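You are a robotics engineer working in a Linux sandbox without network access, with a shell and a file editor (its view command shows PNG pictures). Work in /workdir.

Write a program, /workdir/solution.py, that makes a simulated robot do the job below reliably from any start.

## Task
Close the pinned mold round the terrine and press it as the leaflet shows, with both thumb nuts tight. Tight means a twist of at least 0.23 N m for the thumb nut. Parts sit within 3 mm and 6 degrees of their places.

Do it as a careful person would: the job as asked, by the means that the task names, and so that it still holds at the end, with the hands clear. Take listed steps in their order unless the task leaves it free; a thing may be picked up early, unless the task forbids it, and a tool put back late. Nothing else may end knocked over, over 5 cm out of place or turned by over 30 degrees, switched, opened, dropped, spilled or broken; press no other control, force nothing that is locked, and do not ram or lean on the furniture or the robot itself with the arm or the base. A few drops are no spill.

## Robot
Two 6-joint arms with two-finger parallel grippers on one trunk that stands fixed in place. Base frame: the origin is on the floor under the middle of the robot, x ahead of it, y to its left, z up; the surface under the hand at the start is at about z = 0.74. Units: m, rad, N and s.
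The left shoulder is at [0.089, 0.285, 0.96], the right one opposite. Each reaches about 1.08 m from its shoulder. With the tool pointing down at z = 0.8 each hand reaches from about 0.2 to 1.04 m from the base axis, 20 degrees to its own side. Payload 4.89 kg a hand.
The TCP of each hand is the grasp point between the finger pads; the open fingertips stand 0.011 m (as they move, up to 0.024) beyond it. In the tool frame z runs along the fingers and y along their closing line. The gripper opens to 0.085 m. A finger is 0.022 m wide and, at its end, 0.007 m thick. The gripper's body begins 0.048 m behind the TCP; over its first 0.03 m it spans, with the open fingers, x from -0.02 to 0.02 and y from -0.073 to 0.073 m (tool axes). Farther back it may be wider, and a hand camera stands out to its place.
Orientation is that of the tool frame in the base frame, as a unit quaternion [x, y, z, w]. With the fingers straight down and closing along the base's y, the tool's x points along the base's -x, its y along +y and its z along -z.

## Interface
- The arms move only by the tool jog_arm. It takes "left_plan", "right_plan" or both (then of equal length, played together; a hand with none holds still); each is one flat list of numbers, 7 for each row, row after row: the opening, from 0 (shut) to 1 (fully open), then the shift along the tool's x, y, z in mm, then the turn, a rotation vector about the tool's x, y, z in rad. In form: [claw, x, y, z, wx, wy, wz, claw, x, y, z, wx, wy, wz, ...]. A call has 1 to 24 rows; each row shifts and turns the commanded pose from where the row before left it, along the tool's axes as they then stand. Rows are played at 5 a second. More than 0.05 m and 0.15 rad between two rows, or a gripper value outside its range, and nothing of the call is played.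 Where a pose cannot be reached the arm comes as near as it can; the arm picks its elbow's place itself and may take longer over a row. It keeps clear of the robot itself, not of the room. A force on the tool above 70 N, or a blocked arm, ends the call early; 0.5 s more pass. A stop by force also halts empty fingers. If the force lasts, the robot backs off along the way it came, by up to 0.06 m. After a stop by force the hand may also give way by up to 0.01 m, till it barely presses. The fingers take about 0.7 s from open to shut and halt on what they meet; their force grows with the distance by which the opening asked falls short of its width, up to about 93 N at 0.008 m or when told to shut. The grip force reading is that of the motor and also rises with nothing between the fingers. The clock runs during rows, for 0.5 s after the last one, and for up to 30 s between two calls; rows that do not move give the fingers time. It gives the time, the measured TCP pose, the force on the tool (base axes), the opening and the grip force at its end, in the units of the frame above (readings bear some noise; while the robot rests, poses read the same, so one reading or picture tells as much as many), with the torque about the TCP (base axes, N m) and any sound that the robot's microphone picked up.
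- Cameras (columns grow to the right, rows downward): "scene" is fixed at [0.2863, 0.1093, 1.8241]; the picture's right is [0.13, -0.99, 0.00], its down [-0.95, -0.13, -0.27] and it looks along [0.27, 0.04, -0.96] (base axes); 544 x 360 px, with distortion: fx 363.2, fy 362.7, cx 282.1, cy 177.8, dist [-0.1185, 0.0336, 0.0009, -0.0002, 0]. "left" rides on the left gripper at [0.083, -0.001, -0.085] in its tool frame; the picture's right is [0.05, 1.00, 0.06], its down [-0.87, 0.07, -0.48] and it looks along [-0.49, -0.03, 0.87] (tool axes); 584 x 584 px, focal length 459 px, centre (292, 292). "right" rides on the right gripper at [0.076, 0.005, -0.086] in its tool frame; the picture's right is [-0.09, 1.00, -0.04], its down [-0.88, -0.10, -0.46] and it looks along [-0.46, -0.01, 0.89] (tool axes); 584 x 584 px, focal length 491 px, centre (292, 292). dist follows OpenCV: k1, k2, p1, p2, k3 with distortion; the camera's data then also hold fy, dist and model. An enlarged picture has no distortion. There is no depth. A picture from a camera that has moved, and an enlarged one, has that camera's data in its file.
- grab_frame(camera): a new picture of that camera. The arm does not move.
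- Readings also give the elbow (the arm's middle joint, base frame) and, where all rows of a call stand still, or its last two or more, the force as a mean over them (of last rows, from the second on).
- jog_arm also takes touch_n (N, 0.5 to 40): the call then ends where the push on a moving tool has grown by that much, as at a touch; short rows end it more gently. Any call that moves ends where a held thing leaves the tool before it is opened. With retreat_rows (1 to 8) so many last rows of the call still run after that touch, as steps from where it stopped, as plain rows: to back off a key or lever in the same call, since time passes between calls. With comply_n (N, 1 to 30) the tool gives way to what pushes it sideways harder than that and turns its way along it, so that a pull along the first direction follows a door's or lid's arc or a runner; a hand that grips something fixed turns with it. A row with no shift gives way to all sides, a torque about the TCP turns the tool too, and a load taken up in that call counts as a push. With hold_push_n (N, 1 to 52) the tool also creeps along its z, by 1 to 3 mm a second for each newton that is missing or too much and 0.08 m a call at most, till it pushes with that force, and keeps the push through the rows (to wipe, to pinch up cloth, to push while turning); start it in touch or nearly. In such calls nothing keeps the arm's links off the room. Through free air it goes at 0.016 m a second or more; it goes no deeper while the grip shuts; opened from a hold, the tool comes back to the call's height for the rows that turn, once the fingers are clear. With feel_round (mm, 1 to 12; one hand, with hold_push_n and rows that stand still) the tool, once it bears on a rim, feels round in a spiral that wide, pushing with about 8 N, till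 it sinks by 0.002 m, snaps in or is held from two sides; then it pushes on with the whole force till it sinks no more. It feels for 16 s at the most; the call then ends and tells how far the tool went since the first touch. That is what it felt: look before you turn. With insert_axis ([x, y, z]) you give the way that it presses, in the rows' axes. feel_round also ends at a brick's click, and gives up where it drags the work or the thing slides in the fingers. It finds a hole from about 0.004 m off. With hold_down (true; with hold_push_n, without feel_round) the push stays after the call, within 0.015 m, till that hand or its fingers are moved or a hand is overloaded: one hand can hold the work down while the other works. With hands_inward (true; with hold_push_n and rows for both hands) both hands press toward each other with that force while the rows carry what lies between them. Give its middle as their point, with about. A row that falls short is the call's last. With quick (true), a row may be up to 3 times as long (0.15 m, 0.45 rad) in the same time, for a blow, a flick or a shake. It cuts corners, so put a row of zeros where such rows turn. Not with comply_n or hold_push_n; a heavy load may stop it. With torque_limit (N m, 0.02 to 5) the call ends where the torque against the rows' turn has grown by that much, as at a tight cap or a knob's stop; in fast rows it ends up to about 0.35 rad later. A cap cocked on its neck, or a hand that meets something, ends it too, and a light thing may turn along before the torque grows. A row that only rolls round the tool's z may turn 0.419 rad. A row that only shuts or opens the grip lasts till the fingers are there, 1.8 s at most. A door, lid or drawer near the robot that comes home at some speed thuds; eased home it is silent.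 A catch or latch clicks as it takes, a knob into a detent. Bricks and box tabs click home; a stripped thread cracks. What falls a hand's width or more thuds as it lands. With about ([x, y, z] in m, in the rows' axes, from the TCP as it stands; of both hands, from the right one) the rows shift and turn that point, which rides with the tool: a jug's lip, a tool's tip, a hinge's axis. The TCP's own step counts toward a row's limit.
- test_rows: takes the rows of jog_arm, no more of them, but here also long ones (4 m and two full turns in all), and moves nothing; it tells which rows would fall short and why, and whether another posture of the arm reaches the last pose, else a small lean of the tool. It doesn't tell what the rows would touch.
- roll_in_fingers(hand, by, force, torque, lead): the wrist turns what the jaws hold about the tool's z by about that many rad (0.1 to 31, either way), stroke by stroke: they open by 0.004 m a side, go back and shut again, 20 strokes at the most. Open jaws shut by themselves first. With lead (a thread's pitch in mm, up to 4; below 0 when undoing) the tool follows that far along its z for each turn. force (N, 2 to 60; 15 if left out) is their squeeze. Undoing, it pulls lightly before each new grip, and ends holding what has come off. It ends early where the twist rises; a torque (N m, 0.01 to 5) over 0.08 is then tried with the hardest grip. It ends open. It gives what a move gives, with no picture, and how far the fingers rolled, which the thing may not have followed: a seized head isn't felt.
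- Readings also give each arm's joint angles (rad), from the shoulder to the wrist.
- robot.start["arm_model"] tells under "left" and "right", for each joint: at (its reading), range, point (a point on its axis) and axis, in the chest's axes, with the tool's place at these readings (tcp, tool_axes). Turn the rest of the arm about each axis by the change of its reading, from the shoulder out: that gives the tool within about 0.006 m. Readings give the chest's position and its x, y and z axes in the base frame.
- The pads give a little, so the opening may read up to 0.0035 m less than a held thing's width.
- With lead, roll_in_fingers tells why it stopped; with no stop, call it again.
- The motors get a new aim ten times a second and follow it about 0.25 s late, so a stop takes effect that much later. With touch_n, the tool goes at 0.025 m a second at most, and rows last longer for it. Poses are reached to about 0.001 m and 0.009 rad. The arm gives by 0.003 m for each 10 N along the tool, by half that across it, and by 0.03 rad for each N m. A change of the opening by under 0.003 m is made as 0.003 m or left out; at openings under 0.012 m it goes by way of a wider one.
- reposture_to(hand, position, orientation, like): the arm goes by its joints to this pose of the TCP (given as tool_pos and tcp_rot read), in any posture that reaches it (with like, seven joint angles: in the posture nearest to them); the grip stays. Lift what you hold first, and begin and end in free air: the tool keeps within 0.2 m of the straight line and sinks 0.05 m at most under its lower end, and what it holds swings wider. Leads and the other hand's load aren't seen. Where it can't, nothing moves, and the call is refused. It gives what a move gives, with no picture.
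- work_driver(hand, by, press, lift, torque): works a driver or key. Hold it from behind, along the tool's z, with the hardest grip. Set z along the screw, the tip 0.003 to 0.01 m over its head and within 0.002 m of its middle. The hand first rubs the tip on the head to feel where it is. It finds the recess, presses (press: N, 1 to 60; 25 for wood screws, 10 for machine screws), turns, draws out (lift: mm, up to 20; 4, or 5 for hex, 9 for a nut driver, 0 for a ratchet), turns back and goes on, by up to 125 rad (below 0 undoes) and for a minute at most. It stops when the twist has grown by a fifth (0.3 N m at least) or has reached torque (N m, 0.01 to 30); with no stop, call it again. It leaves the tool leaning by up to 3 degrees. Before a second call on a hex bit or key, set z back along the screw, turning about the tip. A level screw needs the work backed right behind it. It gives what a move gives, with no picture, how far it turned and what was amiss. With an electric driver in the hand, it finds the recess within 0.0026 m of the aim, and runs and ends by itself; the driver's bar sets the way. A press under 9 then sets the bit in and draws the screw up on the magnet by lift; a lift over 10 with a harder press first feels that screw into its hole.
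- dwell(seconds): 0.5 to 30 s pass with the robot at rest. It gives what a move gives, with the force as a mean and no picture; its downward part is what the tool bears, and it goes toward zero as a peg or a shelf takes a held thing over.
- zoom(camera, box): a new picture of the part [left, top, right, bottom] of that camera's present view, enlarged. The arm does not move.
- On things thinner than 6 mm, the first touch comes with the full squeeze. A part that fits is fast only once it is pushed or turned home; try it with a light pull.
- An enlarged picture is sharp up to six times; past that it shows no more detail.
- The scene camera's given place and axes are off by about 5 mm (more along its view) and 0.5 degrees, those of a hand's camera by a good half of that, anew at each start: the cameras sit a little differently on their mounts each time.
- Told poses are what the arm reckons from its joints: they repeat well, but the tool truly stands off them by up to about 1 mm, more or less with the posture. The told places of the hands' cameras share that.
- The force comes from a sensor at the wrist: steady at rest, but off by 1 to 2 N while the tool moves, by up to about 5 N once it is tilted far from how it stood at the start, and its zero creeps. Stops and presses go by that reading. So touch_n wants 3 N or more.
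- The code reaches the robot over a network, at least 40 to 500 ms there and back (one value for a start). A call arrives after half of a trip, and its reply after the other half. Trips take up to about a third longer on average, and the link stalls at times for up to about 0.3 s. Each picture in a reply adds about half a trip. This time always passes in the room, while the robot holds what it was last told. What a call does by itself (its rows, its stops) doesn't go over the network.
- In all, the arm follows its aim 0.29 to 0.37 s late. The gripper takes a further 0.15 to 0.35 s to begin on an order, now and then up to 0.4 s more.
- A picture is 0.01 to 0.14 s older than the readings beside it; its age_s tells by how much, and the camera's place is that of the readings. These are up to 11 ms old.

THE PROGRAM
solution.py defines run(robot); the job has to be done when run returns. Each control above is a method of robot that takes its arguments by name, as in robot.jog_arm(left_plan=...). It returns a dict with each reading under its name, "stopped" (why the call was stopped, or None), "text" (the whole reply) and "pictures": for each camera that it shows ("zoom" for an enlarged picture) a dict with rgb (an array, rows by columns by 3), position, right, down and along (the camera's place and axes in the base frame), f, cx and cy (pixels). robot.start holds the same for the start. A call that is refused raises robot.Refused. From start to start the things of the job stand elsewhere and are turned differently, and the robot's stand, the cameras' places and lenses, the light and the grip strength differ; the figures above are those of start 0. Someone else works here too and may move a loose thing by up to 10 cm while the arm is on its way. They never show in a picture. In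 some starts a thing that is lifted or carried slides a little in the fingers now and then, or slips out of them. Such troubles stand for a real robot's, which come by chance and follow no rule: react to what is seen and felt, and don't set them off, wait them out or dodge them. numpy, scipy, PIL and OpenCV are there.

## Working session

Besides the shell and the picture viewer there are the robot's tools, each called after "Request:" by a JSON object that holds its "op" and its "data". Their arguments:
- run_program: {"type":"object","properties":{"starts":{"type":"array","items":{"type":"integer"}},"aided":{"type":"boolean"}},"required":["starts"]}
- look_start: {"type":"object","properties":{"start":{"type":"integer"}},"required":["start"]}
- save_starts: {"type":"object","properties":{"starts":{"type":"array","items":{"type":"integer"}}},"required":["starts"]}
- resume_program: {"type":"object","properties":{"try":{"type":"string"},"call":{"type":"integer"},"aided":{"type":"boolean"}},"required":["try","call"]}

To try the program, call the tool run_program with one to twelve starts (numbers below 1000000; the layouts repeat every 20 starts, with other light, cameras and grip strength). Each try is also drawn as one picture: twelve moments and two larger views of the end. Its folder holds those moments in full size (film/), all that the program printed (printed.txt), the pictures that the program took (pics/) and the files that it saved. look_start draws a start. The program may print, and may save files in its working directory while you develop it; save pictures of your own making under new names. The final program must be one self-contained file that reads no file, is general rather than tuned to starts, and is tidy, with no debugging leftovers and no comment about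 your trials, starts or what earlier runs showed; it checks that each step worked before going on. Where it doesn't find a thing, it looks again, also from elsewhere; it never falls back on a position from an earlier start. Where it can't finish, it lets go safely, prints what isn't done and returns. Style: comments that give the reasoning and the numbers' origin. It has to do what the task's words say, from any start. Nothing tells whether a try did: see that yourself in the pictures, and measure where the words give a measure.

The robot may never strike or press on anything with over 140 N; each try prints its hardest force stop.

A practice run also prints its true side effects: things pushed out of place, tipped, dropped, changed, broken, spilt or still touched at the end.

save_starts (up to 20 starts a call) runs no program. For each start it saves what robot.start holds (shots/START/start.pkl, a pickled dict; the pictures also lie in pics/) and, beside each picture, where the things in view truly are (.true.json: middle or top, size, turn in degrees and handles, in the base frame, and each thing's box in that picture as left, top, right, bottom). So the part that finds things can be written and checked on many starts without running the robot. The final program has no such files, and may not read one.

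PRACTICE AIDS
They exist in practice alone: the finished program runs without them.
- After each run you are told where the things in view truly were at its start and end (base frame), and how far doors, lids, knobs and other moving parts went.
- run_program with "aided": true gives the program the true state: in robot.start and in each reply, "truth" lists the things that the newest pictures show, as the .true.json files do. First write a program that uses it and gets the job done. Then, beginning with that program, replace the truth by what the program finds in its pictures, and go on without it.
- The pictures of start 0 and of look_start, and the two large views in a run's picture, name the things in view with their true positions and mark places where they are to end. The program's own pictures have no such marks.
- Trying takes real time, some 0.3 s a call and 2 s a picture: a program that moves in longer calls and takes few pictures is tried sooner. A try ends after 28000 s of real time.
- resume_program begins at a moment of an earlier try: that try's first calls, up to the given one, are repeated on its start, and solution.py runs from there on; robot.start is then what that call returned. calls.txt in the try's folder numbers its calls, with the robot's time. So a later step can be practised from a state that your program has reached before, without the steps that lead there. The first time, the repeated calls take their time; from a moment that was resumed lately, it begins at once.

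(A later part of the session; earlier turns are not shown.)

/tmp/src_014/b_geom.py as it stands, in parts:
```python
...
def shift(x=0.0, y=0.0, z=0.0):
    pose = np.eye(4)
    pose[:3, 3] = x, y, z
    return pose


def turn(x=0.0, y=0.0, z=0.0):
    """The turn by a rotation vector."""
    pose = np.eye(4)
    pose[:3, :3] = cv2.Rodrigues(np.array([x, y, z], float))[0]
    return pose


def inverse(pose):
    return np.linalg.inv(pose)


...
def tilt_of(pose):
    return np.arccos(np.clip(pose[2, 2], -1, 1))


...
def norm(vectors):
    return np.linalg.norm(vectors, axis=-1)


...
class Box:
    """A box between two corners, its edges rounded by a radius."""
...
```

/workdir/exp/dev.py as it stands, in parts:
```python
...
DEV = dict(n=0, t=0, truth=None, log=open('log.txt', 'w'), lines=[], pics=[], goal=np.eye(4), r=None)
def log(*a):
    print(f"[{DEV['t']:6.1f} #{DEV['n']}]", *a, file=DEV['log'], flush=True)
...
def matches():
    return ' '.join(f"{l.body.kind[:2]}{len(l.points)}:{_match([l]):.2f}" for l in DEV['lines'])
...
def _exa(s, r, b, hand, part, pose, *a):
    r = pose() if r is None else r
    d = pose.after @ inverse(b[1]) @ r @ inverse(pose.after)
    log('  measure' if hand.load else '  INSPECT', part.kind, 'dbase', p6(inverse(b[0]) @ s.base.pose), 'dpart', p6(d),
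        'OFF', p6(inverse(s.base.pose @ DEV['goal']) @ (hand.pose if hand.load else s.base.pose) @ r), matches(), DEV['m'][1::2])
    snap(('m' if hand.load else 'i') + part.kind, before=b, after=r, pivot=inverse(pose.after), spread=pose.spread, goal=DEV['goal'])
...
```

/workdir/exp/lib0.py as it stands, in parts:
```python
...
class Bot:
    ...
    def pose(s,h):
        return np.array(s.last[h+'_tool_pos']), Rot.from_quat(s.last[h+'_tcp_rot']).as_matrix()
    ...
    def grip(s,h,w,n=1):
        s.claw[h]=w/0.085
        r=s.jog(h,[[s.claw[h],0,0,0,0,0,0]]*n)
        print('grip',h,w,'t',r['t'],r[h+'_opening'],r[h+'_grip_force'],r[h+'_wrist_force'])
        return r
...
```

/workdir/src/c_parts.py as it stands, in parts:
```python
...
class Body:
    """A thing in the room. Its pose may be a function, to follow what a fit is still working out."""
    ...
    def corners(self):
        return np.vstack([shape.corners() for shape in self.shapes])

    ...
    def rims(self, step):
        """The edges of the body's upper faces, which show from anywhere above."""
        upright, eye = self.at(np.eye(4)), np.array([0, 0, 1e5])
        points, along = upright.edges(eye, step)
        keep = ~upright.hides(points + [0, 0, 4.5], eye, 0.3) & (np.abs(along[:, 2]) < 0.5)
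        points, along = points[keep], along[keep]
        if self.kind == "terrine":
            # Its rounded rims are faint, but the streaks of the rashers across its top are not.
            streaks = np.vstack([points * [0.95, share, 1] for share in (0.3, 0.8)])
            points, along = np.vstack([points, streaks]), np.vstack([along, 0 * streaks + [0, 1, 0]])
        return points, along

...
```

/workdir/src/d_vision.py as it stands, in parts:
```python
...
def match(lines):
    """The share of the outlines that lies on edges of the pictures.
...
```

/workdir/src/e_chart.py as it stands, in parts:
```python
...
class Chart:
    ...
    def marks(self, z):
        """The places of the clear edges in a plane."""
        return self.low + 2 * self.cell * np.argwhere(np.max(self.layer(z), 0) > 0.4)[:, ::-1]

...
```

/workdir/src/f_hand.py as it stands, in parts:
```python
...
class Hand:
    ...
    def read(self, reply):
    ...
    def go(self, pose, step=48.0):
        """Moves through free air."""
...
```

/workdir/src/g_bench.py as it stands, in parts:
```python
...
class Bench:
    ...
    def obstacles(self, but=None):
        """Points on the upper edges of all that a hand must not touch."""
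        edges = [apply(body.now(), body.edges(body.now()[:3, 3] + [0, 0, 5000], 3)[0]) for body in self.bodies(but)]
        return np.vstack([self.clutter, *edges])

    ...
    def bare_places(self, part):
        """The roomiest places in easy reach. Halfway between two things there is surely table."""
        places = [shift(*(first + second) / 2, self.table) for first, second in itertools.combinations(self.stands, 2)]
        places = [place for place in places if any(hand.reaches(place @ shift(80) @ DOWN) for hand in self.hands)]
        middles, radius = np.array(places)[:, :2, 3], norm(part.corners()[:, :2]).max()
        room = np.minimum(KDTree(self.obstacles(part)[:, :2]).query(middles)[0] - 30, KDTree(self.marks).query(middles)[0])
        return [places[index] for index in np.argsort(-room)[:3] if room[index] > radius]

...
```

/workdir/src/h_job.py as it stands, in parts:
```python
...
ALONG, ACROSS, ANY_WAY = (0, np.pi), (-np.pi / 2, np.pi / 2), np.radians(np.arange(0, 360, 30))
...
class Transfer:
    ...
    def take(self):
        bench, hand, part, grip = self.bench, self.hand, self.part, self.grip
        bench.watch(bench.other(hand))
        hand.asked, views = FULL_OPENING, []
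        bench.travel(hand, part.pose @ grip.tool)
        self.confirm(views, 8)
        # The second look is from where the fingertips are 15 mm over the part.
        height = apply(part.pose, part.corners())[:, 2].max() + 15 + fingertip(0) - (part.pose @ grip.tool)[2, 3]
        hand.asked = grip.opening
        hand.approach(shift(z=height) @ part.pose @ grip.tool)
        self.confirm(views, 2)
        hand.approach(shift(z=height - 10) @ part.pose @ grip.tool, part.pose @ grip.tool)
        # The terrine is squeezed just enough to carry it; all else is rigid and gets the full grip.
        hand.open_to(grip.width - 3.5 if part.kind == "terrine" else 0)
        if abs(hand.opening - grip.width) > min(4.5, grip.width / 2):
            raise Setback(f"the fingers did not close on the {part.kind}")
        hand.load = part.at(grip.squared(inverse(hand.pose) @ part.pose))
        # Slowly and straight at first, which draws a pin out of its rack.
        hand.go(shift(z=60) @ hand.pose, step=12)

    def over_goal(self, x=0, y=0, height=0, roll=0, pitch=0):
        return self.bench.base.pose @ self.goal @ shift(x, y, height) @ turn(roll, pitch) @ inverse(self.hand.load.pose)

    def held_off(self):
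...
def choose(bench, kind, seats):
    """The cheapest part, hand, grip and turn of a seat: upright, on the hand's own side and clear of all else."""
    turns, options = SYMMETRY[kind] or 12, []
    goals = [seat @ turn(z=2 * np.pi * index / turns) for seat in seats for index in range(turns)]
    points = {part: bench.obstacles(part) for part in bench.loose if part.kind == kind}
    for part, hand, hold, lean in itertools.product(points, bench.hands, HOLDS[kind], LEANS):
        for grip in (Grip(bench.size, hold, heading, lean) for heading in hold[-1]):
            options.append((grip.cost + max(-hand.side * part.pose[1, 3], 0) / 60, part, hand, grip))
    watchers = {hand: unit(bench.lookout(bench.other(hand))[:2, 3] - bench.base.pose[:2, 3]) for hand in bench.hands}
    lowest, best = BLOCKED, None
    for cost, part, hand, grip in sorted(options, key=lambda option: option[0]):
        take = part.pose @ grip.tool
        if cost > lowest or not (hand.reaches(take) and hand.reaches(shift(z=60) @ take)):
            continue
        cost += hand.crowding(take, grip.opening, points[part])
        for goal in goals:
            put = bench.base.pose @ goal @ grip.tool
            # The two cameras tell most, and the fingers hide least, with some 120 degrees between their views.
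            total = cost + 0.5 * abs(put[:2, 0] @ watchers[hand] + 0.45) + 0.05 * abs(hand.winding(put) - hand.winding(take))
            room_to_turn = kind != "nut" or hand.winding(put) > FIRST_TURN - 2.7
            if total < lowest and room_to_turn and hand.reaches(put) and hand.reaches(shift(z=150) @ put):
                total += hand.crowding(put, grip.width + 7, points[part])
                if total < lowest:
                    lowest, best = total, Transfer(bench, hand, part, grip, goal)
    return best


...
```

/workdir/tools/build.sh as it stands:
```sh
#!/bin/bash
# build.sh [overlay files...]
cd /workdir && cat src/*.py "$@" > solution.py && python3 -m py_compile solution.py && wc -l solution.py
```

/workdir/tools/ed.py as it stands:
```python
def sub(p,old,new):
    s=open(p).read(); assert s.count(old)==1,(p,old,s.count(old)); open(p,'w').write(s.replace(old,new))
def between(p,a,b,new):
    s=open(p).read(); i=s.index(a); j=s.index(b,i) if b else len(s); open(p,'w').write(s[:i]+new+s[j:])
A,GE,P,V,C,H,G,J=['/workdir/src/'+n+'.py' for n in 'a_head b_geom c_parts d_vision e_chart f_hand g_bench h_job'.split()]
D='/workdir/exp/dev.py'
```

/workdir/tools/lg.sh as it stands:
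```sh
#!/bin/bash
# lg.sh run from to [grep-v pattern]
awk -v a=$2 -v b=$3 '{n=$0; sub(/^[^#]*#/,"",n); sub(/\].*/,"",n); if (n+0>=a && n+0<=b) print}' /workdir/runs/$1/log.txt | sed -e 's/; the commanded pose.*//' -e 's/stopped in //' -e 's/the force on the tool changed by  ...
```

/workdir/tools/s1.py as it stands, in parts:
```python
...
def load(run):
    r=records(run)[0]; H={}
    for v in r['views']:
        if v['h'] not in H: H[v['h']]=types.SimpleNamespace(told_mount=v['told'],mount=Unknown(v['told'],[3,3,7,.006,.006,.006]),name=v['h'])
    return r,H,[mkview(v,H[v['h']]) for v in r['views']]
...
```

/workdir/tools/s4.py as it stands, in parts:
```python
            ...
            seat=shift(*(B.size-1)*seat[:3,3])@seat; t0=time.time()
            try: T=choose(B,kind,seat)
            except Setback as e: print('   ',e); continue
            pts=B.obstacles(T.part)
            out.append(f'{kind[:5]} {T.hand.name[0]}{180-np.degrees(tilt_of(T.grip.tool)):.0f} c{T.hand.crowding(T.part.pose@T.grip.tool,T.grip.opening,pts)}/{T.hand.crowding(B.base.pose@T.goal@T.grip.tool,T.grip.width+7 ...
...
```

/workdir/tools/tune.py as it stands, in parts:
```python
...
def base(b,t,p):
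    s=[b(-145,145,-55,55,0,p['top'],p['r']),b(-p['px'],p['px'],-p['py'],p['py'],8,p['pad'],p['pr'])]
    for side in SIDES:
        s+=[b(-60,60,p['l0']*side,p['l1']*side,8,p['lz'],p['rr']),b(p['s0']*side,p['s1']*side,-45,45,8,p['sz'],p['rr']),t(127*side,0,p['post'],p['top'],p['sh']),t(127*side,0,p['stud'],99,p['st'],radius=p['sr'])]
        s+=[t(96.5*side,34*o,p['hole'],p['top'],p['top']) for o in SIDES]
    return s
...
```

```bash
cd /workdir && python3 - <<'EOF'
exec(open('/workdir/tools/ed.py').read())
sub(J,'''        hand.go(shift(z=60) @ hand.pose, step=12)
''','''        hand.go(shift(z=60) @ hand.pose, step=12)
        if part.kind == "terrine":
            loaf, squeeze = part.shapes[0], [1, hand.opening / grip.width, 1]
            hand.load.shapes = [Box(loaf.low * squeeze, loaf.high * squeeze, loaf.radius, False)]
''')
S='/workdir/tools/s4.py'
sub(S,'''            try: T=choose(B,kind,seat)
            except Setback as e: print('   ',e); continue
''','''            T=choose(B,kind,[seat])
            if T is None:
                places=B.bare_places(Body(kind,B.shapes[kind],None)); print('places',[p[:3,3] for p in places],len(B.marks))
                T=choose(B,kind,[inverse(B.base.pose)@p@turn(z=y) for p in places for y in ANY_WAY[::3]]); print('detour',T and (T.hand.name,(B.base.pose@T.goal)[:3,3],180-np.degrees(tilt_of(T.grip.tool))),time.time()-t0)
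                T.part.pose=B.base.pose@T.goal; T=choose(B,kind,[seat])
                im=np.full((900,1320,3),255,np.uint8)
                for pts,c in ((B.marks,(0,0,0)),(B.obstacles()[:,:2],(255,0,0))):
                    for x,y in pts: cv2.circle(im,(int(660-y),int(1100-x)),1,c,-1)
                for k,c in (('short wall',(0,0,255)),('long wall',(0,160,0)),('bar',(200,0,200))):
                    b=Body(k,B.shapes[k],None)
                    for p in B.bare_places(b): cv2.circle(im,(int(660-p[1,3]),int(1100-p[0,3])),int(norm(b.corners()[:,:2]).max()),c,2)
                cv2.imwrite('/workdir/v/a.png',cv2.resize(im,None,fx=.7,fy=.7,interpolation=cv2.INTER_AREA))
''')
sub(D,"matches(), DEV['m'][1::2])","matches(), DEV['m'][:5])")
EOF
python3 tools/s4.py 013_start22 | cut -c1-600
```

```text
013_start22 0.957 743.3 (5, 0) 2.8Traceback (most recent call last):
  File "/workdir/tools/s4.py", line 6, in <module>
    B.find_parts(views[::2]); B.find_clutter(views); print('  ',len(B.loose),len(B.clutter),round(time.time()-t0,1),' '.join(f'{p.kind[:5]}{err(r,p.kind,p.pose)[0]},z{p.pose[2,3]-table:.0f},{match(outlines(views[::2],[p],B.bodies(p))):.2f}' for p in B.loose))
    ~~~~~~~~~~~~^^^^^^^^^^^^
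  File "/workdir/src/g_bench.py", line 164, in find_parts
    poses += [pose for board in (0, 8) for _, pose in chart.candidates(model, self.table + board, count + 2)]
                                                      ~~~~~~~~~~~~~~~~^^^^^^^^^^^^^^^^^^^^^^^^^^^^^^^^^^^^^^
  File "/workdir/src/e_chart.py", line 36, in candidates
    radius = norm(body.rims(10)[0][:, :2]).max()
    return umr_maximum(a, axis, None, out, keepdims, initial, where)
ValueError: zero-size array to reduction operation maximum which has no identity
```

View /workdir/v/a.png

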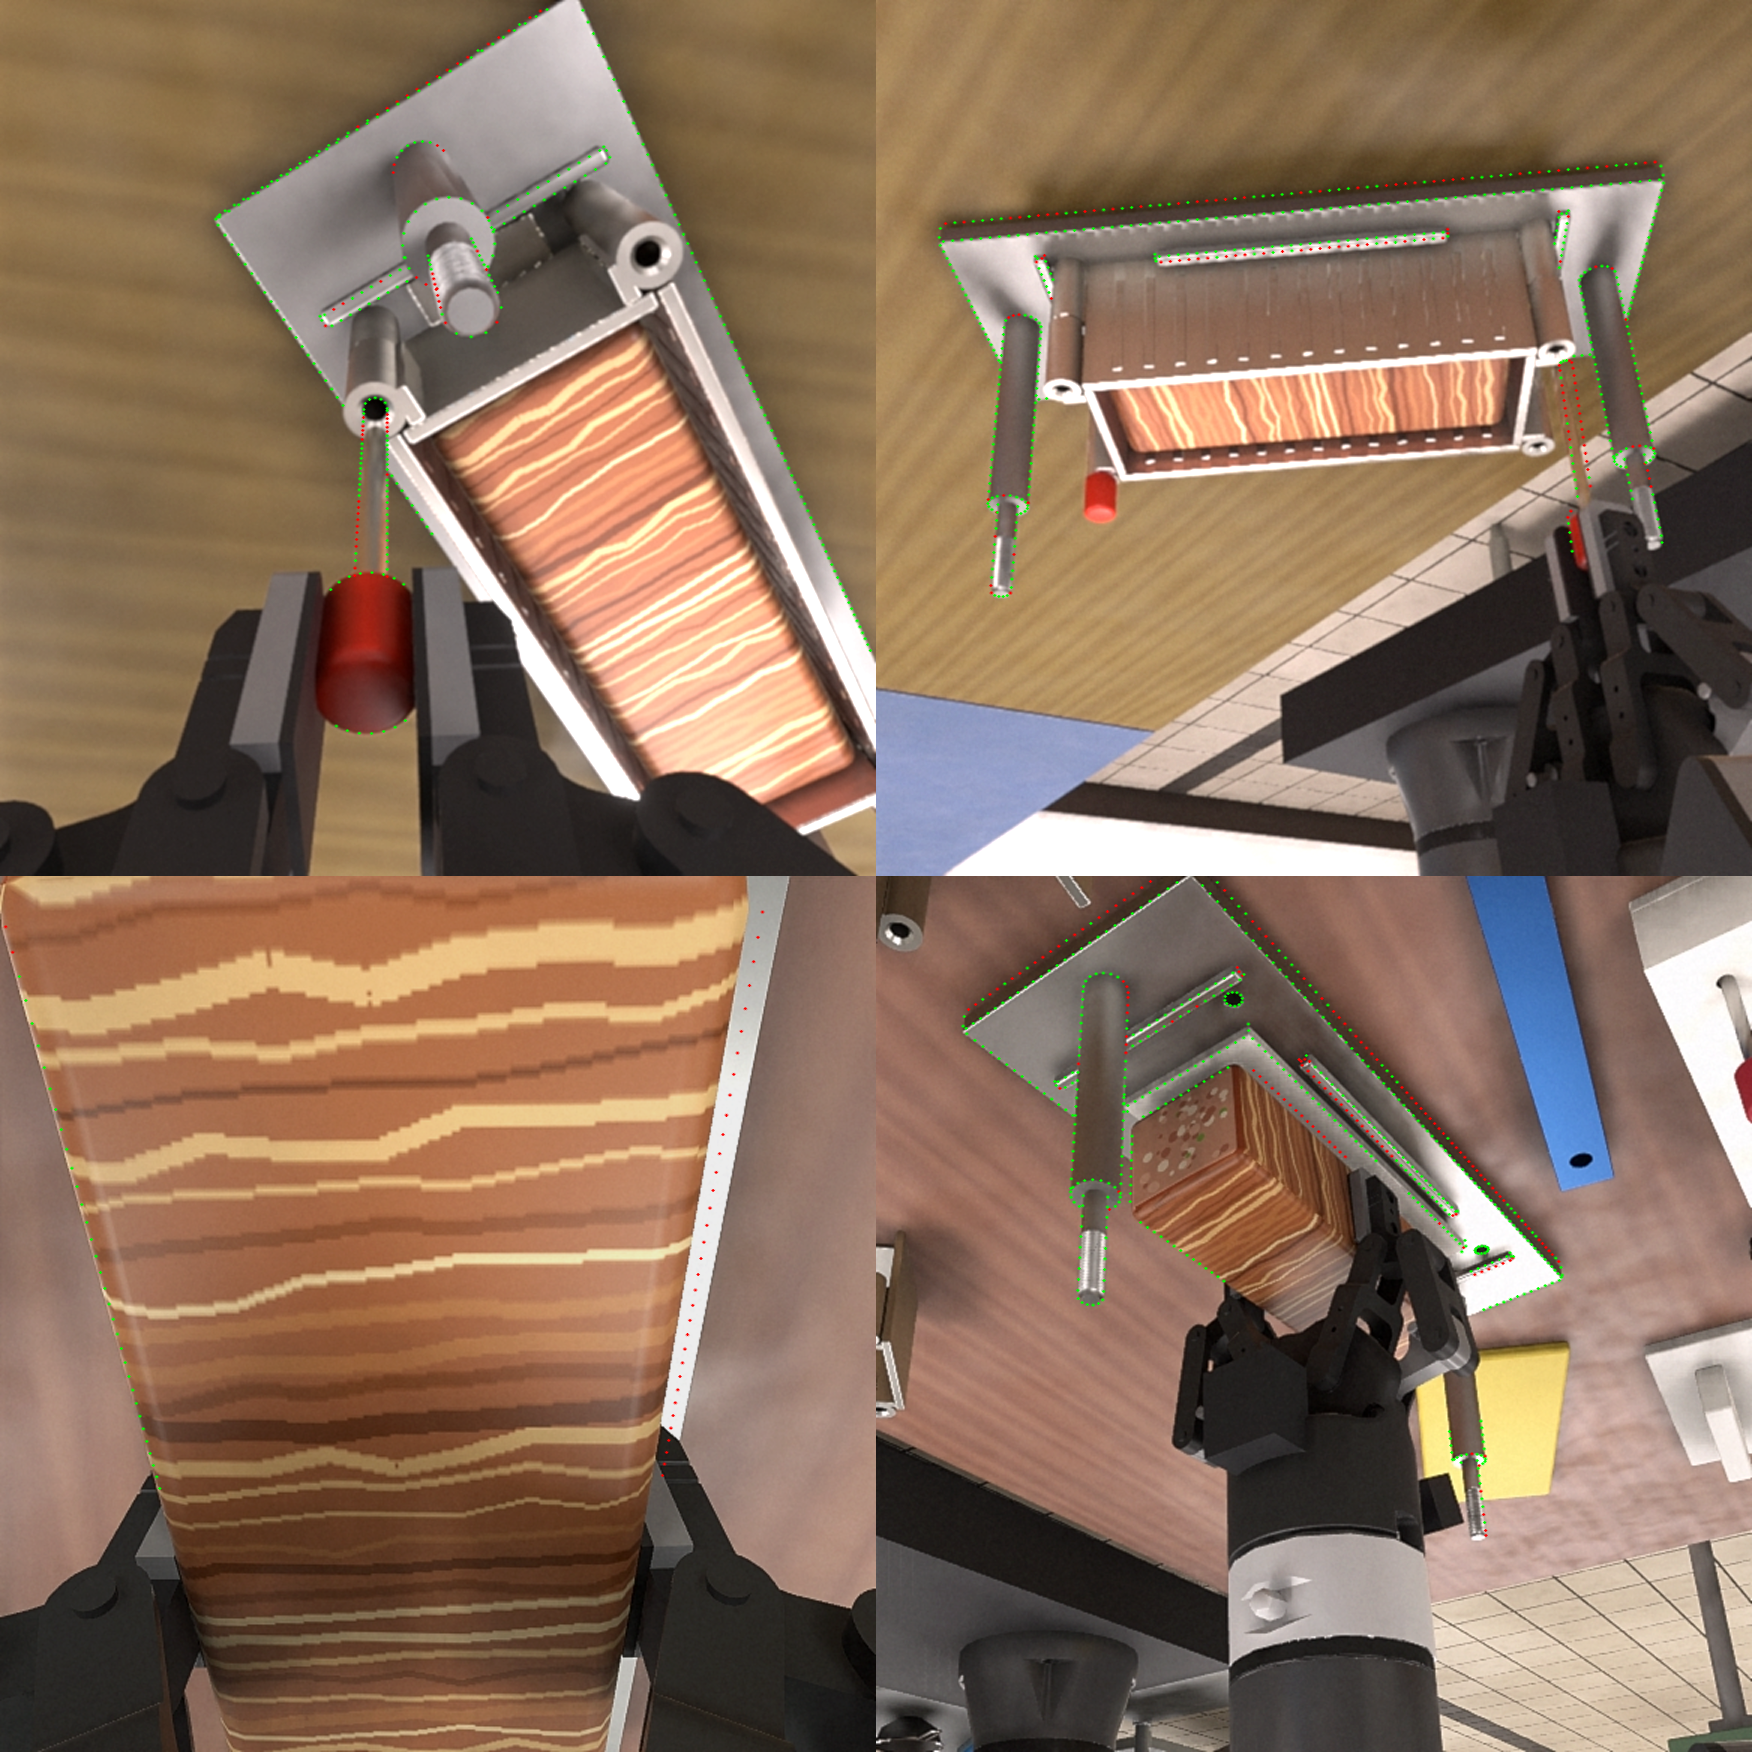

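```bash
cd /workdir && sed -i 's/points + \[0, 0, 4.5\]/points + [0, 0, 7.5]/' src/c_parts.py && python3 tools/s4.py 013_start22 013_start26 013_start28 | cut -c1-600
```

```text
013_start22 0.957 743.3 (5, 0) 2.8
   16 719 20.5 bar2,z1,0.81 plate3,z2,0.74 terri1,z2,0.50 rack999,z0,0.77 long 2,z-1,0.62 long 1,z-0,0.60 short4,z1,0.65 short4,z0,0.62 pin3,z6,0.71 pin2,z6,0.69 pin3,z6,0.67 pin3,z6,0.64 nut2,z0,0.81 nut1,z-0,0.76 space2,z1,0.79 space2,z1,0.75
places [array([ 631.3 , -257.76,  745.54]), array([ 806.24, -326.06,  745.54])] 67554
detour ('left', array([ 631.3 , -257.76,  745.54]), np.float64(19.99999999999997)) 0.16337966918945312
   terri r0 c0/0 0s | long  l0 c0/0 0s | long  l0 c0/0 0s | short r10 c0/0.7 1s | short r10 c0/0.7 1s | pin r0 c0/0 0s | pin r0 c0/0 0s | pin r0 c0/0 0s | pin r10 c0/0 0s | plate r0 c0/0 0s | bar r0 c0/0 0s | space r0 c0/0 0s | space l0 c0/0 0s | nut r0 c0/0 0s | nut l0 c0/0 0s
013_start26 1.04 747.3 (4, 0) 3.1
   16 2465 23.0 bar1,z-0,0.91 plate1,z-1,0.73 terri2,z1,0.57 rack999,z-1,0.87 long 1,z-0,0.70 long 1,z0,0.69 short3,z0,0.68 short3,z-0,0.68 pin2,z6,0.82 pin1,z6,0.82 pin1,z6,0.81 pin2,z6,0.73 nut0,z-0,0.90 nut1,z0,0.90 space1,z-0,0.89 space1,z0,0.88
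   terri r0 c0/0 0s | long  l0 c0/0 0s | long  l0 c0/0 0s | short l10 c0/0.7 1s | short r10 c0/0.7 0s | pin r0 c0/0 1s | pin r0 c0/0 0s | pin r0 c0/0 0s | pin r0 c0/0 0s | plate r0 c0/0 0s | bar l0 c0.3/0 0s | space l0 c0/0 0s | space r0 c0.3/0 0s | nut r0 c0/0 0s | nut l0 c0/0 0s
013_start28 1.051 745.7 (2, 0) 2.8
   16 2160 22.4 bar1,z0,0.87 plate2,z-1,0.71 terri1,z6,0.64 rack999,z-0,0.86 long 1,z0,0.71 long 1,z0,0.68 short2,z0,0.71 short2,z1,0.68 pin1,z6,0.72 pin2,z6,0.72 pin1,z6,0.71 pin2,z5,0.68 nut1,z1,0.92 nut2,z-1,0.84 space1,z1,0.93 space1,z-0,0.83
   terri r0 c0/0 0s | long  l0 c0/0 0s | long  l10 c0/0 0s | short l10 c0/0.7 0s | short l0 c0/2 0s | pin r0 c0/0 0s | pin r0 c0/0 0s | pin r0 c0/0 0s | pin r0 c0/0 0s | plate r0 c0/0 0s | bar l10 c0/0 0s | space l0 c0/0 0s | space l0 c0/0 0s | nut r0 c0/0 0s | nut l0 c0/0 0s
```

View /workdir/v/a.png

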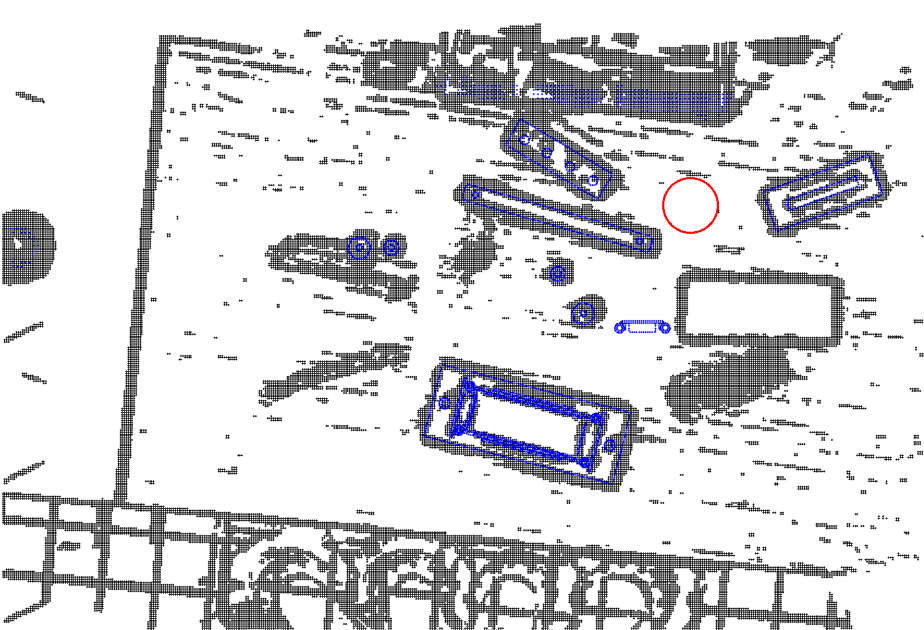

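```bash
cd /workdir && python3 - <<'EOF'
exec(open('/workdir/tools/ed.py').read())
sub(C,"0) > 0.4)","0) > 0.65)")
sub(G,'''        room = np.minimum(KDTree(self.obstacles(part)[:, :2]).query(middles)[0] - 30, KDTree(self.marks).query(middles)[0])
''','''        # The fingers want 30 mm more room from what stands up; a handful of marks is only grain.
        room = np.minimum(KDTree(self.obstacles()[:, :2]).query(middles)[0] - 30, KDTree(self.marks).query(middles, 30)[0][:, -1])
''')
sub(J,'''            room_to_turn =''','''            total += max(-hand.side * put[1, 3], 0) / 200
            room_to_turn =''')
EOF
python3 tools/s4.py 013_start22 | cut -c1-300 | sed -n 3,4p; tools/build.sh exp/dev.py
```

```text
places [array([638.23, 180.01, 745.54]), array([ 842.98, -335.06,  745.54]), array([ 848.3 , -327.21,  745.54])] 31464
detour ('left', array([638.23, 180.01, 745.54]), np.float64(19.99999999999997)) 0.15431785583496094
1428 solution.py
```

Request:
{"op": "run_program", "data": {"starts": [42,46,48,49,52,57]}}

```text
start 42: the program ran to its end; ended at 1158 s after 497 calls; force stops 0; side effects: none; picture: runs/015_start42/film.png
truly, at the start (base frame, m): terrine press base middle [0.493, -0.095, 0.815], turned -104.0 degrees; pork terrine middle [0.554, -0.38, 0.77], turned -68.0 degrees; long mold wall middle [0.563, 0.183, 0.776], turned -73.0 degrees; long mold wall middle [0.713, 0.174, 0.776], turned -106.0 degrees; short mold wall middle [0.993, 0.097, 0.776], turned -170.0 degrees; short mold wall middle [0.732, -0.009, 0.776], turned 60.0 degrees; mold pin middle [0.901, -0.092, 0.794], turned -121.0 degrees; mold pin middle [0.881, -0.124, 0.794], turned -121.0 degrees; mold pin middle [0.861, -0.157, 0.794], turned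 -121.0 degrees; pressing plate middle [0.823, -0.518, 0.765], turned 109.0 degrees; press bar middle [0.788, -0.138, 0.752], turned -106.0 degrees; press spacer middle [0.708, -0.139, 0.752], turned -31.0 degrees; press spacer middle [0.746, 0.099, 0.752], turned 19.0 degrees; thumb nut middle [0.651, -0.175, 0.755], turned -138.0 degrees; thumb nut middle [0.746, 0.146, 0.755], turned 6.0 degrees; small yellow board middle [0.658, -0.426, 0.751], turned -92.0 degrees
truly, at the end (base frame, m): terrine press base middle [0.492, -0.095, 0.815], turned -105.0 degrees; long mold wall middle [0.461, -0.087, 0.786], turned -104.0 degrees; long mold wall middle [0.524, -0.104, 0.786], turned -105.0 degrees; short mold wall middle [0.469, -0.183, 0.786], turned -105.0 degrees; short mold wall middle [0.515, -0.008, 0.786], turned 75.0 degrees; mold pin middle [0.437, -0.176, 0.792], turned -105.0 degrees; mold pin middle [0.5, -0.193, 0.792], turned -135.0 degrees; mold pin middle [0.547, -0.014, 0.792], turned -104.0 degrees; mold pin middle [0.484, 0.003, 0.792], turned -43.0 degrees; pressing plate middle [0.492, -0.095, 0.826], turned 76.0 degrees; press bar middle [0.493, -0.095, 0.85], turned -105.0 degrees; press spacer middle [0.462, -0.213, 0.862], turned -15.0 degrees; press spacer middle [0.523, 0.022, 0.862], turned -26.0 degrees; thumb nut middle [0.523, 0.022, 0.876], turned -57.0 degrees; thumb nut middle [0.462, -0.213, 0.876], turned 58.0 degrees; small yellow board middle [0.658, -0.426, 0.751], turned -92.0 degrees
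The mold is closed and pressed, and both thumb nuts are tight.
time 1158.4 calls 497

start 46: the program ran to its end; ended at 1276 s after 581 calls; force stops 0; side effects: none; picture: runs/015_start46/film.png
truly, at the start (base frame, m): terrine press base middle [0.559, -0.058, 0.817], turned -87.0 degrees; pork terrine middle [0.799, -0.429, 0.769], turned -174.0 degrees; long mold wall middle [0.519, 0.242, 0.776], turned -86.0 degrees; long mold wall middle [0.615, 0.226, 0.776], turned -98.0 degrees; short mold wall middle [0.692, 0.32, 0.776], turned 151.0 degrees; short mold wall middle [0.34, -0.007, 0.776], turned 136.0 degrees; mold pin middle [0.75, -0.03, 0.795], turned -91.0 degrees; mold pin middle [0.75, -0.072, 0.795], turned -91.0 degrees; mold pin middle [0.749, -0.113, 0.795], turned -91.0 degrees; mold pin middle [0.749, -0.155, 0.795], turned -91.0 degrees; pressing plate middle [0.653, -0.405, 0.764], turned 83.0 degrees; press bar middle [0.692, 0.01, 0.75], turned -101.0 degrees; press spacer middle [0.827, -0.315, 0.75], turned -82.0 degrees; press spacer middle [0.75, 0.018, 0.75], turned 82.0 degrees; thumb nut middle [0.727, -0.246, 0.753], turned -13.0 degrees; thumb nut middle [0.803, 0.242, 0.753], turned -21.0 degrees
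truly, at the end (base frame, m): terrine press base middle [0.558, -0.059, 0.817], turned -88.0 degrees; long mold wall middle [0.523, -0.06, 0.786], turned -88.0 degrees; long mold wall middle [0.593, -0.057, 0.786], turned -88.0 degrees; short mold wall middle [0.554, 0.039, 0.786], turned 92.0 degrees; short mold wall middle [0.562, -0.156, 0.786], turned -88.0 degrees; mold pin middle [0.597, -0.158, 0.793], turned -148.0 degrees; mold pin middle [0.588, 0.043, 0.793], turned -86.0 degrees; mold pin middle [0.527, -0.159, 0.793], turned -87.0 degrees; mold pin middle [0.518, 0.04, 0.793], turned -28.0 degrees; pressing plate middle [0.558, -0.058, 0.83], turned 92.0 degrees; press bar middle [0.558, -0.058, 0.856], turned -88.0 degrees; press spacer middle [0.563, -0.19, 0.868], turned -49.0 degrees; press spacer middle [0.552, 0.073, 0.868], turned 54.0 degrees; thumb nut middle [0.563, -0.19, 0.883], turned -139.0 degrees; thumb nut middle [0.552, 0.073, 0.883], turned -174.0 degrees; small yellow board middle [0.513, -0.356, 0.748], turned -115.0 degrees
Setback: the terrine is not where it should be
Setback: the plate is not where it was
The mold is closed and pressed, and both thumb nuts are tight.
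time 1276.0 calls 581

start 48: the program ran to its end; ended at 1465 s after 654 calls; force stops 0; side effects: none; picture: runs/015_start48/film.png
truly, at the start (base frame, m): terrine press base middle [0.482, -0.021, 0.819], turned -28.0 degrees; pork terrine middle [0.394, -0.312, 0.775], turned -20.0 degrees; long mold wall middle [0.572, 0.304, 0.777], turned -102.0 degrees; long mold wall middle [0.639, 0.298, 0.777], turned -109.0 degrees; short mold wall middle [0.433, 0.179, 0.777], turned 180.0 degrees; short mold wall middle [0.745, 0.382, 0.777], turned -70.0 degrees; mold pin middle [0.772, -0.036, 0.796], turned -106.0 degrees; mold pin middle [0.761, -0.078, 0.796], turned -106.0 degrees; mold pin middle [0.748, -0.117, 0.796], turned -106.0 degrees; mold pin middle [0.737, -0.158, 0.796], turned -106.0 degrees; pressing plate middle [0.67, -0.305, 0.764], turned -95.0 degrees; press bar middle [0.681, 0.026, 0.751], turned -93.0 degrees; press spacer middle [0.724, 0.281, 0.751], turned -136.0 degrees; press spacer middle [0.79, 0.091, 0.751], turned 40.0 degrees; thumb nut middle [0.863, 0.293, 0.753], turned 83.0 degrees; thumb nut middle [0.77, -0.269, 0.753], turned -125.0 degrees
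truly, at the end (base frame, m): terrine press base middle [0.482, -0.021, 0.819], turned -28.0 degrees; pork terrine middle [0.482, -0.021, 0.787], turned -28.0 degrees; long mold wall middle [0.499, 0.011, 0.788], turned 152.0 degrees; long mold wall middle [0.466, -0.053, 0.788], turned 152.0 degrees; short mold wall middle [0.394, 0.025, 0.788], turned 153.0 degrees; short mold wall middle [0.57, -0.067, 0.788], turned -28.0 degrees; mold pin middle [0.376, -0.005, 0.794], turned -85.0 degrees; mold pin middle [0.408, 0.059, 0.794], turned -88.0 degrees; mold pin middle [0.556, -0.099, 0.794], turned -88.0 degrees; mold pin middle [0.588, -0.036, 0.794], turned -89.0 degrees; pressing plate middle [0.482, -0.022, 0.832], turned -28.0 degrees; press bar middle [0.482, -0.021, 0.858], turned -28.0 degrees; press spacer middle [0.601, -0.083, 0.871], turned -162.0 degrees; press spacer middle [0.363, 0.041, 0.871], turned 36.0 degrees; thumb nut middle [0.601, -0.083, 0.886], turned 46.0 degrees; thumb nut middle [0.364, 0.041, 0.886], turned -173.0 degrees
Setback: the spacer does not go in
Setback: the nut slipped out of the fingers
The mold is closed and pressed, and both thumb nuts are tight.
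time 1465.2 calls 654

start 49: the program ran to its end; ended at 904 s after 677 calls; force stops 0; side effects: none; picture: runs/015_start49/film.png
truly, at the start (base frame, m): terrine press base middle [0.439, -0.003, 0.801], turned -160.0 degrees; pork terrine middle [0.432, -0.289, 0.754], turned 91.0 degrees; long mold wall middle [0.535, 0.287, 0.761], turned -100.0 degrees; long mold wall middle [0.598, 0.289, 0.761], turned -85.0 degrees; short mold wall middle [0.737, 0.288, 0.761], turned 61.0 degrees; short mold wall middle [0.36, 0.314, 0.761], turned -68.0 degrees; mold pin middle [0.728, 0.023, 0.779], turned -101.0 degrees; mold pin middle [0.721, -0.016, 0.779], turned -101.0 degrees; mold pin middle [0.713, -0.056, 0.779], turned -101.0 degrees; pressing plate middle [0.704, -0.283, 0.749], turned -72.0 degrees; press bar middle [0.643, 0.012, 0.736], turned -87.0 degrees; press spacer middle [0.83, -0.294, 0.736], turned 80.0 degrees; press spacer middle [0.56, -0.199, 0.736], turned -48.0 degrees; thumb nut middle [0.823, 0.22, 0.739], turned -134.0 degrees; thumb nut middle [0.367, 0.169, 0.739], turned -41.0 degrees; small yellow board middle [0.548, -0.368, 0.734], turned -113.0 degrees
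truly, at the end (base frame, m): terrine press base middle [0.439, -0.003, 0.801], turned -160.0 degrees; pork terrine middle [0.439, -0.003, 0.77], turned -160.0 degrees; long mold wall middle [0.534, 0.289, 0.761], turned -100.0 degrees; long mold wall middle [0.598, 0.289, 0.761], turned -85.0 degrees; short mold wall middle [0.737, 0.288, 0.761], turned 61.0 degrees; short mold wall middle [0.36, 0.314, 0.761], turned -68.0 degrees; mold pin middle [0.728, 0.023, 0.779], turned -101.0 degrees; mold pin middle [0.721, -0.016, 0.779], turned -101.0 degrees; mold pin middle [0.713, -0.056, 0.779], turned -101.0 degrees; pressing plate middle [0.704, -0.283, 0.749], turned -72.0 degrees; press bar middle [0.643, 0.012, 0.736], turned -87.0 degrees; press spacer middle [0.83, -0.294, 0.736], turned 80.0 degrees; press spacer middle [0.56, -0.199, 0.736], turned -48.0 degrees; thumb nut middle [0.823, 0.22, 0.739], turned -134.0 degrees; thumb nut middle [0.367, 0.169, 0.739], turned -41.0 degrees; small yellow board middle [0.548, -0.368, 0.734], turned -113.0 degrees
Setback: the terrine did not stay in its place
Setback: the left hand met something on its way
Setback: no long wall was found that a hand can get at
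Setback: no long wall was found that a hand can get at
Setback: the long wall does not go in
Setback: no long wall was found that a hand can get at
Not done: fit long wall, fit long wall, fit short wall, fit short wall, fit pin, fit pin, fit pin, fit pin, fit plate, fit bar, fit spacer, fit spacer, fit nut, fit nut, tighten nut, tighten nut
time 904.2 calls 677

start 52: the program ran to its end; ended at 753 s after 515 calls; force stops 0; side effects: none; picture: runs/015_start52/film.png
truly, at the start (base frame, m): terrine press base middle [0.704, -0.034, 0.821], turned -95.0 degrees; pork terrine middle [0.504, -0.335, 0.78], turned 129.0 degrees; long mold wall middle [0.683, 0.25, 0.779], turned -105.0 degrees; long mold wall middle [0.814, 0.277, 0.779], turned -73.0 degrees; short mold wall middle [0.52, 0.155, 0.779], turned -45.0 degrees; short mold wall middle [0.927, 0.335, 0.779], turned -163.0 degrees; mold pin middle [0.885, 0.06, 0.798], turned -106.0 degrees; mold pin middle [0.871, 0.019, 0.798], turned -119.0 degrees; mold pin middle [0.862, -0.022, 0.798], turned -106.0 degrees; mold pin middle [0.849, -0.062, 0.798], turned -101.0 degrees; pressing plate middle [0.732, -0.313, 0.766], turned -104.0 degrees; press bar middle [0.796, 0.002, 0.753], turned 86.0 degrees; press spacer middle [0.57, -0.017, 0.753], turned 128.0 degrees; press spacer middle [0.59, -0.1, 0.753], turned 173.0 degrees; thumb nut middle [0.733, 0.181, 0.755], turned 152.0 degrees; thumb nut middle [0.842, -0.259, 0.755], turned -82.0 degrees
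truly, at the end (base frame, m): terrine press base middle [0.704, -0.034, 0.821], turned -95.0 degrees; pork terrine middle [0.504, -0.335, 0.78], turned 129.0 degrees; long mold wall middle [0.683, 0.25, 0.779], turned -105.0 degrees; long mold wall middle [0.814, 0.277, 0.779], turned -73.0 degrees; short mold wall middle [0.52, 0.155, 0.779], turned -45.0 degrees; short mold wall middle [0.927, 0.335, 0.779], turned -163.0 degrees; mold pin middle [0.885, 0.06, 0.798], turned -106.0 degrees; mold pin middle [0.871, 0.019, 0.798], turned -119.0 degrees; mold pin middle [0.862, -0.022, 0.798], turned -106.0 degrees; mold pin middle [0.849, -0.062, 0.798], turned -101.0 degrees; pressing plate middle [0.732, -0.313, 0.766], turned -104.0 degrees; press bar middle [0.796, 0.002, 0.753], turned 86.0 degrees; press spacer middle [0.57, -0.017, 0.753], turned 128.0 degrees; press spacer middle [0.59, -0.1, 0.753], turned 173.0 degrees; thumb nut middle [0.733, 0.181, 0.755], turned 152.0 degrees; thumb nut middle [0.842, -0.259, 0.755], turned -82.0 degrees
Setback: no terrine was found that a hand can get at
Setback: no terrine was found that a hand can get at
Setback: no terrine was found that a hand can get at
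Setback: no terrine was found that a hand can get at
Setback: no terrine was found that a hand can get at
Not done: fit terrine, fit long wall, fit long wall, fit short wall, fit short wall, fit pin, fit pin, fit pin, fit pin, fit plate, fit bar, fit spacer, fit spacer, fit nut, fit nut, tighten nut, tighten nut
time 752.2 calls 515

start 57: the program ran to its end; ended at 1343 s after 627 calls; force stops 0; side effects: none; picture: runs/015_start57/film.png
truly, at the start (base frame, m): terrine press base middle [0.585, -0.082, 0.807], turned 142.0 degrees; pork terrine middle [0.807, -0.406, 0.76], turned -117.0 degrees; long mold wall middle [0.655, 0.213, 0.767], turned -105.0 degrees; long mold wall middle [0.735, 0.188, 0.767], turned -74.0 degrees; short mold wall middle [0.571, 0.25, 0.767], turned -162.0 degrees; short mold wall middle [0.862, 0.162, 0.767], turned -2.0 degrees; mold pin middle [0.872, -0.072, 0.785], turned -104.0 degrees; mold pin middle [0.864, -0.111, 0.785], turned -104.0 degrees; mold pin middle [0.855, -0.15, 0.785], turned -104.0 degrees; mold pin middle [0.845, -0.188, 0.785], turned -104.0 degrees; pressing plate middle [0.563, -0.393, 0.761], turned 2.0 degrees; press bar middle [0.795, -0.097, 0.742], turned -100.0 degrees; press spacer middle [0.776, 0.228, 0.742], turned -177.0 degrees; press spacer middle [0.973, -0.422, 0.742], turned 79.0 degrees; thumb nut middle [0.923, 0.168, 0.745], turned -28.0 degrees; thumb nut middle [0.867, -0.246, 0.745], turned 39.0 degrees
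truly, at the end (base frame, m): terrine press base middle [0.585, -0.082, 0.807], turned 142.0 degrees; pork terrine middle [0.586, -0.082, 0.776], turned -38.0 degrees; long mold wall middle [0.607, -0.055, 0.777], turned 142.0 degrees; long mold wall middle [0.564, -0.108, 0.777], turned -39.0 degrees; short mold wall middle [0.512, -0.023, 0.777], turned 142.0 degrees; short mold wall middle [0.659, -0.14, 0.777], turned -38.0 degrees; mold pin middle [0.489, -0.048, 0.783], turned -97.0 degrees; mold pin middle [0.531, 0.004, 0.783], turned -98.0 degrees; mold pin middle [0.682, -0.115, 0.783], turned -97.0 degrees; mold pin middle [0.64, -0.168, 0.783], turned -97.0 degrees; pressing plate middle [0.586, -0.082, 0.819], turned -38.0 degrees; press bar middle [0.585, -0.081, 0.844], turned -38.0 degrees; press spacer middle [0.486, -0.004, 0.856], turned 146.0 degrees; press spacer middle [0.685, -0.16, 0.856], turned 101.0 degrees; thumb nut middle [0.685, -0.16, 0.871], turned -6.0 degrees; thumb nut middle [0.486, -0.003, 0.871], turned 149.0 degrees
Setback: the plate is not where it was
Setback: the spacer is not where it was
Setback: the nut slipped out of the fingers
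The mold is closed and pressed, and both thumb nuts are tight.
time 1342.6 calls 627
```

```bash
cd /workdir && cat > tools/sm.py <<'EOF'
import sys,re
for run in sys.argv[1:]:
    out=[]; 
    for l in open(f'/workdir/runs/{run}/log.txt'):
        m=re.match(r'\[ *([\d.]+) #(\d+)\] *(.*)',l)
        if not m: continue
        n,t=m[2],m[3]
        if t.startswith('CHOOSE'):
            k=re.match(r'CHOOSE (\w\w\w).*?\] (l|r)\w+ lean (\d+)',t); out.append(f'{k[1]}{k[2].upper()}{k[3] if k[3]!="0" else ""}')
        elif t.startswith('lowered'): out[-1]+='v'
        elif t.startswith('measure'): out[-1]+='.'
        elif t.startswith('SETBACK'): out.append(f'<#{n} {t[8:60]}>')
        elif t.startswith('SURVEY'): out.append('S'+t.split()[1])
        elif t.startswith('TIGHTEN'): out.append('T')
        elif t.startswith('TEXT roll'): out[-1]+='!' if 'rose' in t else 'r'
        elif 'heard' in t: out.append(f'(#{n} '+t.split('heard: ')[1][:12]+')')
        elif t.startswith(('REFUSED','DEVERR')): out.append(f'#{n}'+t[:7])
    print(run,' '.join(out))
EOF
python3 tools/sm.py 015_start{42,46,48,49,52,57}; tools/lg.sh 015_start46 70 90 | cut -c1-210
```

```text
015_start42 S16 terR..v lonL..v lonL..v shoR20..v S12 shoL20 shoR20..v pinR..v pinR..v pinR...v pinR10..v plaR..v barR..v spaL..v spaR..v nutR..v nutL..v Tr! Tr!
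015_start46 S16 terR <#79 the terrine is not where it should be>. S16 terR..v lonL...v lonL...v shoL10..v shoR10..v pinR..v pinR..v pinR...v pinR...v plaR <#346 the plate is not where it was> S7 plaR...v barR..v spaL..v spaR..v nutL..v nutR..v Tr! Tr!
015_start48 S16 terR..v lonL...v lonL..v shoL10..v shoL10...v pinR..v pinR...v pinR..v pinR..v plaR..v barL..v spaL..v.v.v.v.v.v.v.v.v.v <#383 the spacer does not go in> S5 spaL..v spaL..v nutR <#498 the nut slipped out of the fingers> S3 nutR..v nutL..v Trr! Trr!
015_start49 S16 terR..v <#87 the terrine did not stay in its place> S16 terR...v lonL..v.v..v...v.v..v.v.v... <#238 the left hand met something on its way> S15 S15 <#345 no long wall was found that a hand can get at> S15 S15 <#445 no long wall was found that a hand can get at> S15 lonL....v.v.v.v.v..v..v.v.v.v <#570 the long wall does not go in> S15 S15 <#677 no long wall was found that a hand can get at>
015_start52 S15 S11 <#115 no terrine was found that a hand can get at> S14 S15 <#215 no terrine was found that a hand can get at> S11 S14 <#315 no terrine was found that a hand can get at> S15 S11 <#415 no terrine was found that a hand can get at> S14 S15 <#515 no terrine was found that a hand can get at>
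015_start57 S16 terR...v lonL...v lonL...v shoL10..v shoL10..v pinR..v.v pinR..v pinR..v pinR...v plaR <#277 the plate is not where it was> S7 plaR..v barR..v spaL..v spaR10 <#401 the spacer is not where it was> S4 spaR10..v nutR..v nutL10 (#514 thud) <#514 the nut slipped out of the fingers> S2 nutR..v Tr! Tr!
[#70] confirm terrine [0.9 -0.4 -0.2] [-12 -17 10] z 1.3 te116:0.69
[#71] feel r [799 -430 836] err [-0.3 -0.2 0.3] [-2 -3 -6] F [1 0.7 0.2] w 85.1 
[#72] confirm terrine [0.6 -0.2 -0.7] [-3 -15 -3] z 0.6 te116:0.67 te176:0.69
[#73] feel r [799 -430 778] err [-0.3 -0.7 -0.9] [4 1 6] F [1 0.6 0.4] w 85.1 
[#74] open_to 56.7 -> 58.4 F [1 1 0.1]
[#75] go r [799 -430 838] err [-0.1 -0.5 -0.6] [2 0 -0] F [1.6 0.7 -5 ] w 57.9 
[#76] go r [799 -430 946] err [0.6 0.8 0.2] [-0 0 0] F [0.1 0.6 -4.4] w 57.9 
[#77] go r [559 -58 944] err [0.5 0.5 -0.8] [-4 0 -1] F [0 0.7 -4.3] w 57.9 
[#79] SETBACK the terrine is not where it should be
[#79] measure terrine dbase [0 0 0] [0 -0 -0] dpart [0.4 0.1 5 ] [-1 -129 -5] OFF [4.4 0.3 145.3] [3 -129 4] te101:0.27 ba13:0.35 te110:0.03 ba870:0.72 [0.72, 0.72, 0.08, 0.08, 0.14]
[#80] go r [799 -430 947] err [0.1 -0.4 1.2] [0 -2 -5] F [0.8 1 -4.4] w 57.9 
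[#82] feel r [798 -431 803] err [-0.9 -1.5 12.8] [-2 -2 8] F [0.2 0.6 -4.7] w 57.9 TOUCH
[#83] open_to 67.2 -> 67.2 F [0.7 0.8 -0.5]
[#84] go r [798 -431 942] err [0.3 -0.1 0.8] [0 -2 -0] F [0.2 0.9 -0.3] w 67.2 
[#85] go r [354 -416 1104] err [-0.1 1.9 0.1] [0 -0 -6] F [0.4 0.5 -0.6] w 85.1 
[#87] go l [358 420 1106] err [0.4 0.5 0.2] [1 2 1] F [1.2 0.7 0.4] w 85.1 
[#88] go l [575 401 1105] err [0.4 -1.1 -0.5] [5 8 -3] F [1.2 0.8 0.3] w 85.1 
[#90] go l [540 436 1106] err [-0.9 0 0.1] [-3 -9 0] F [0.9 0.8 0.4] w 85.1 
```

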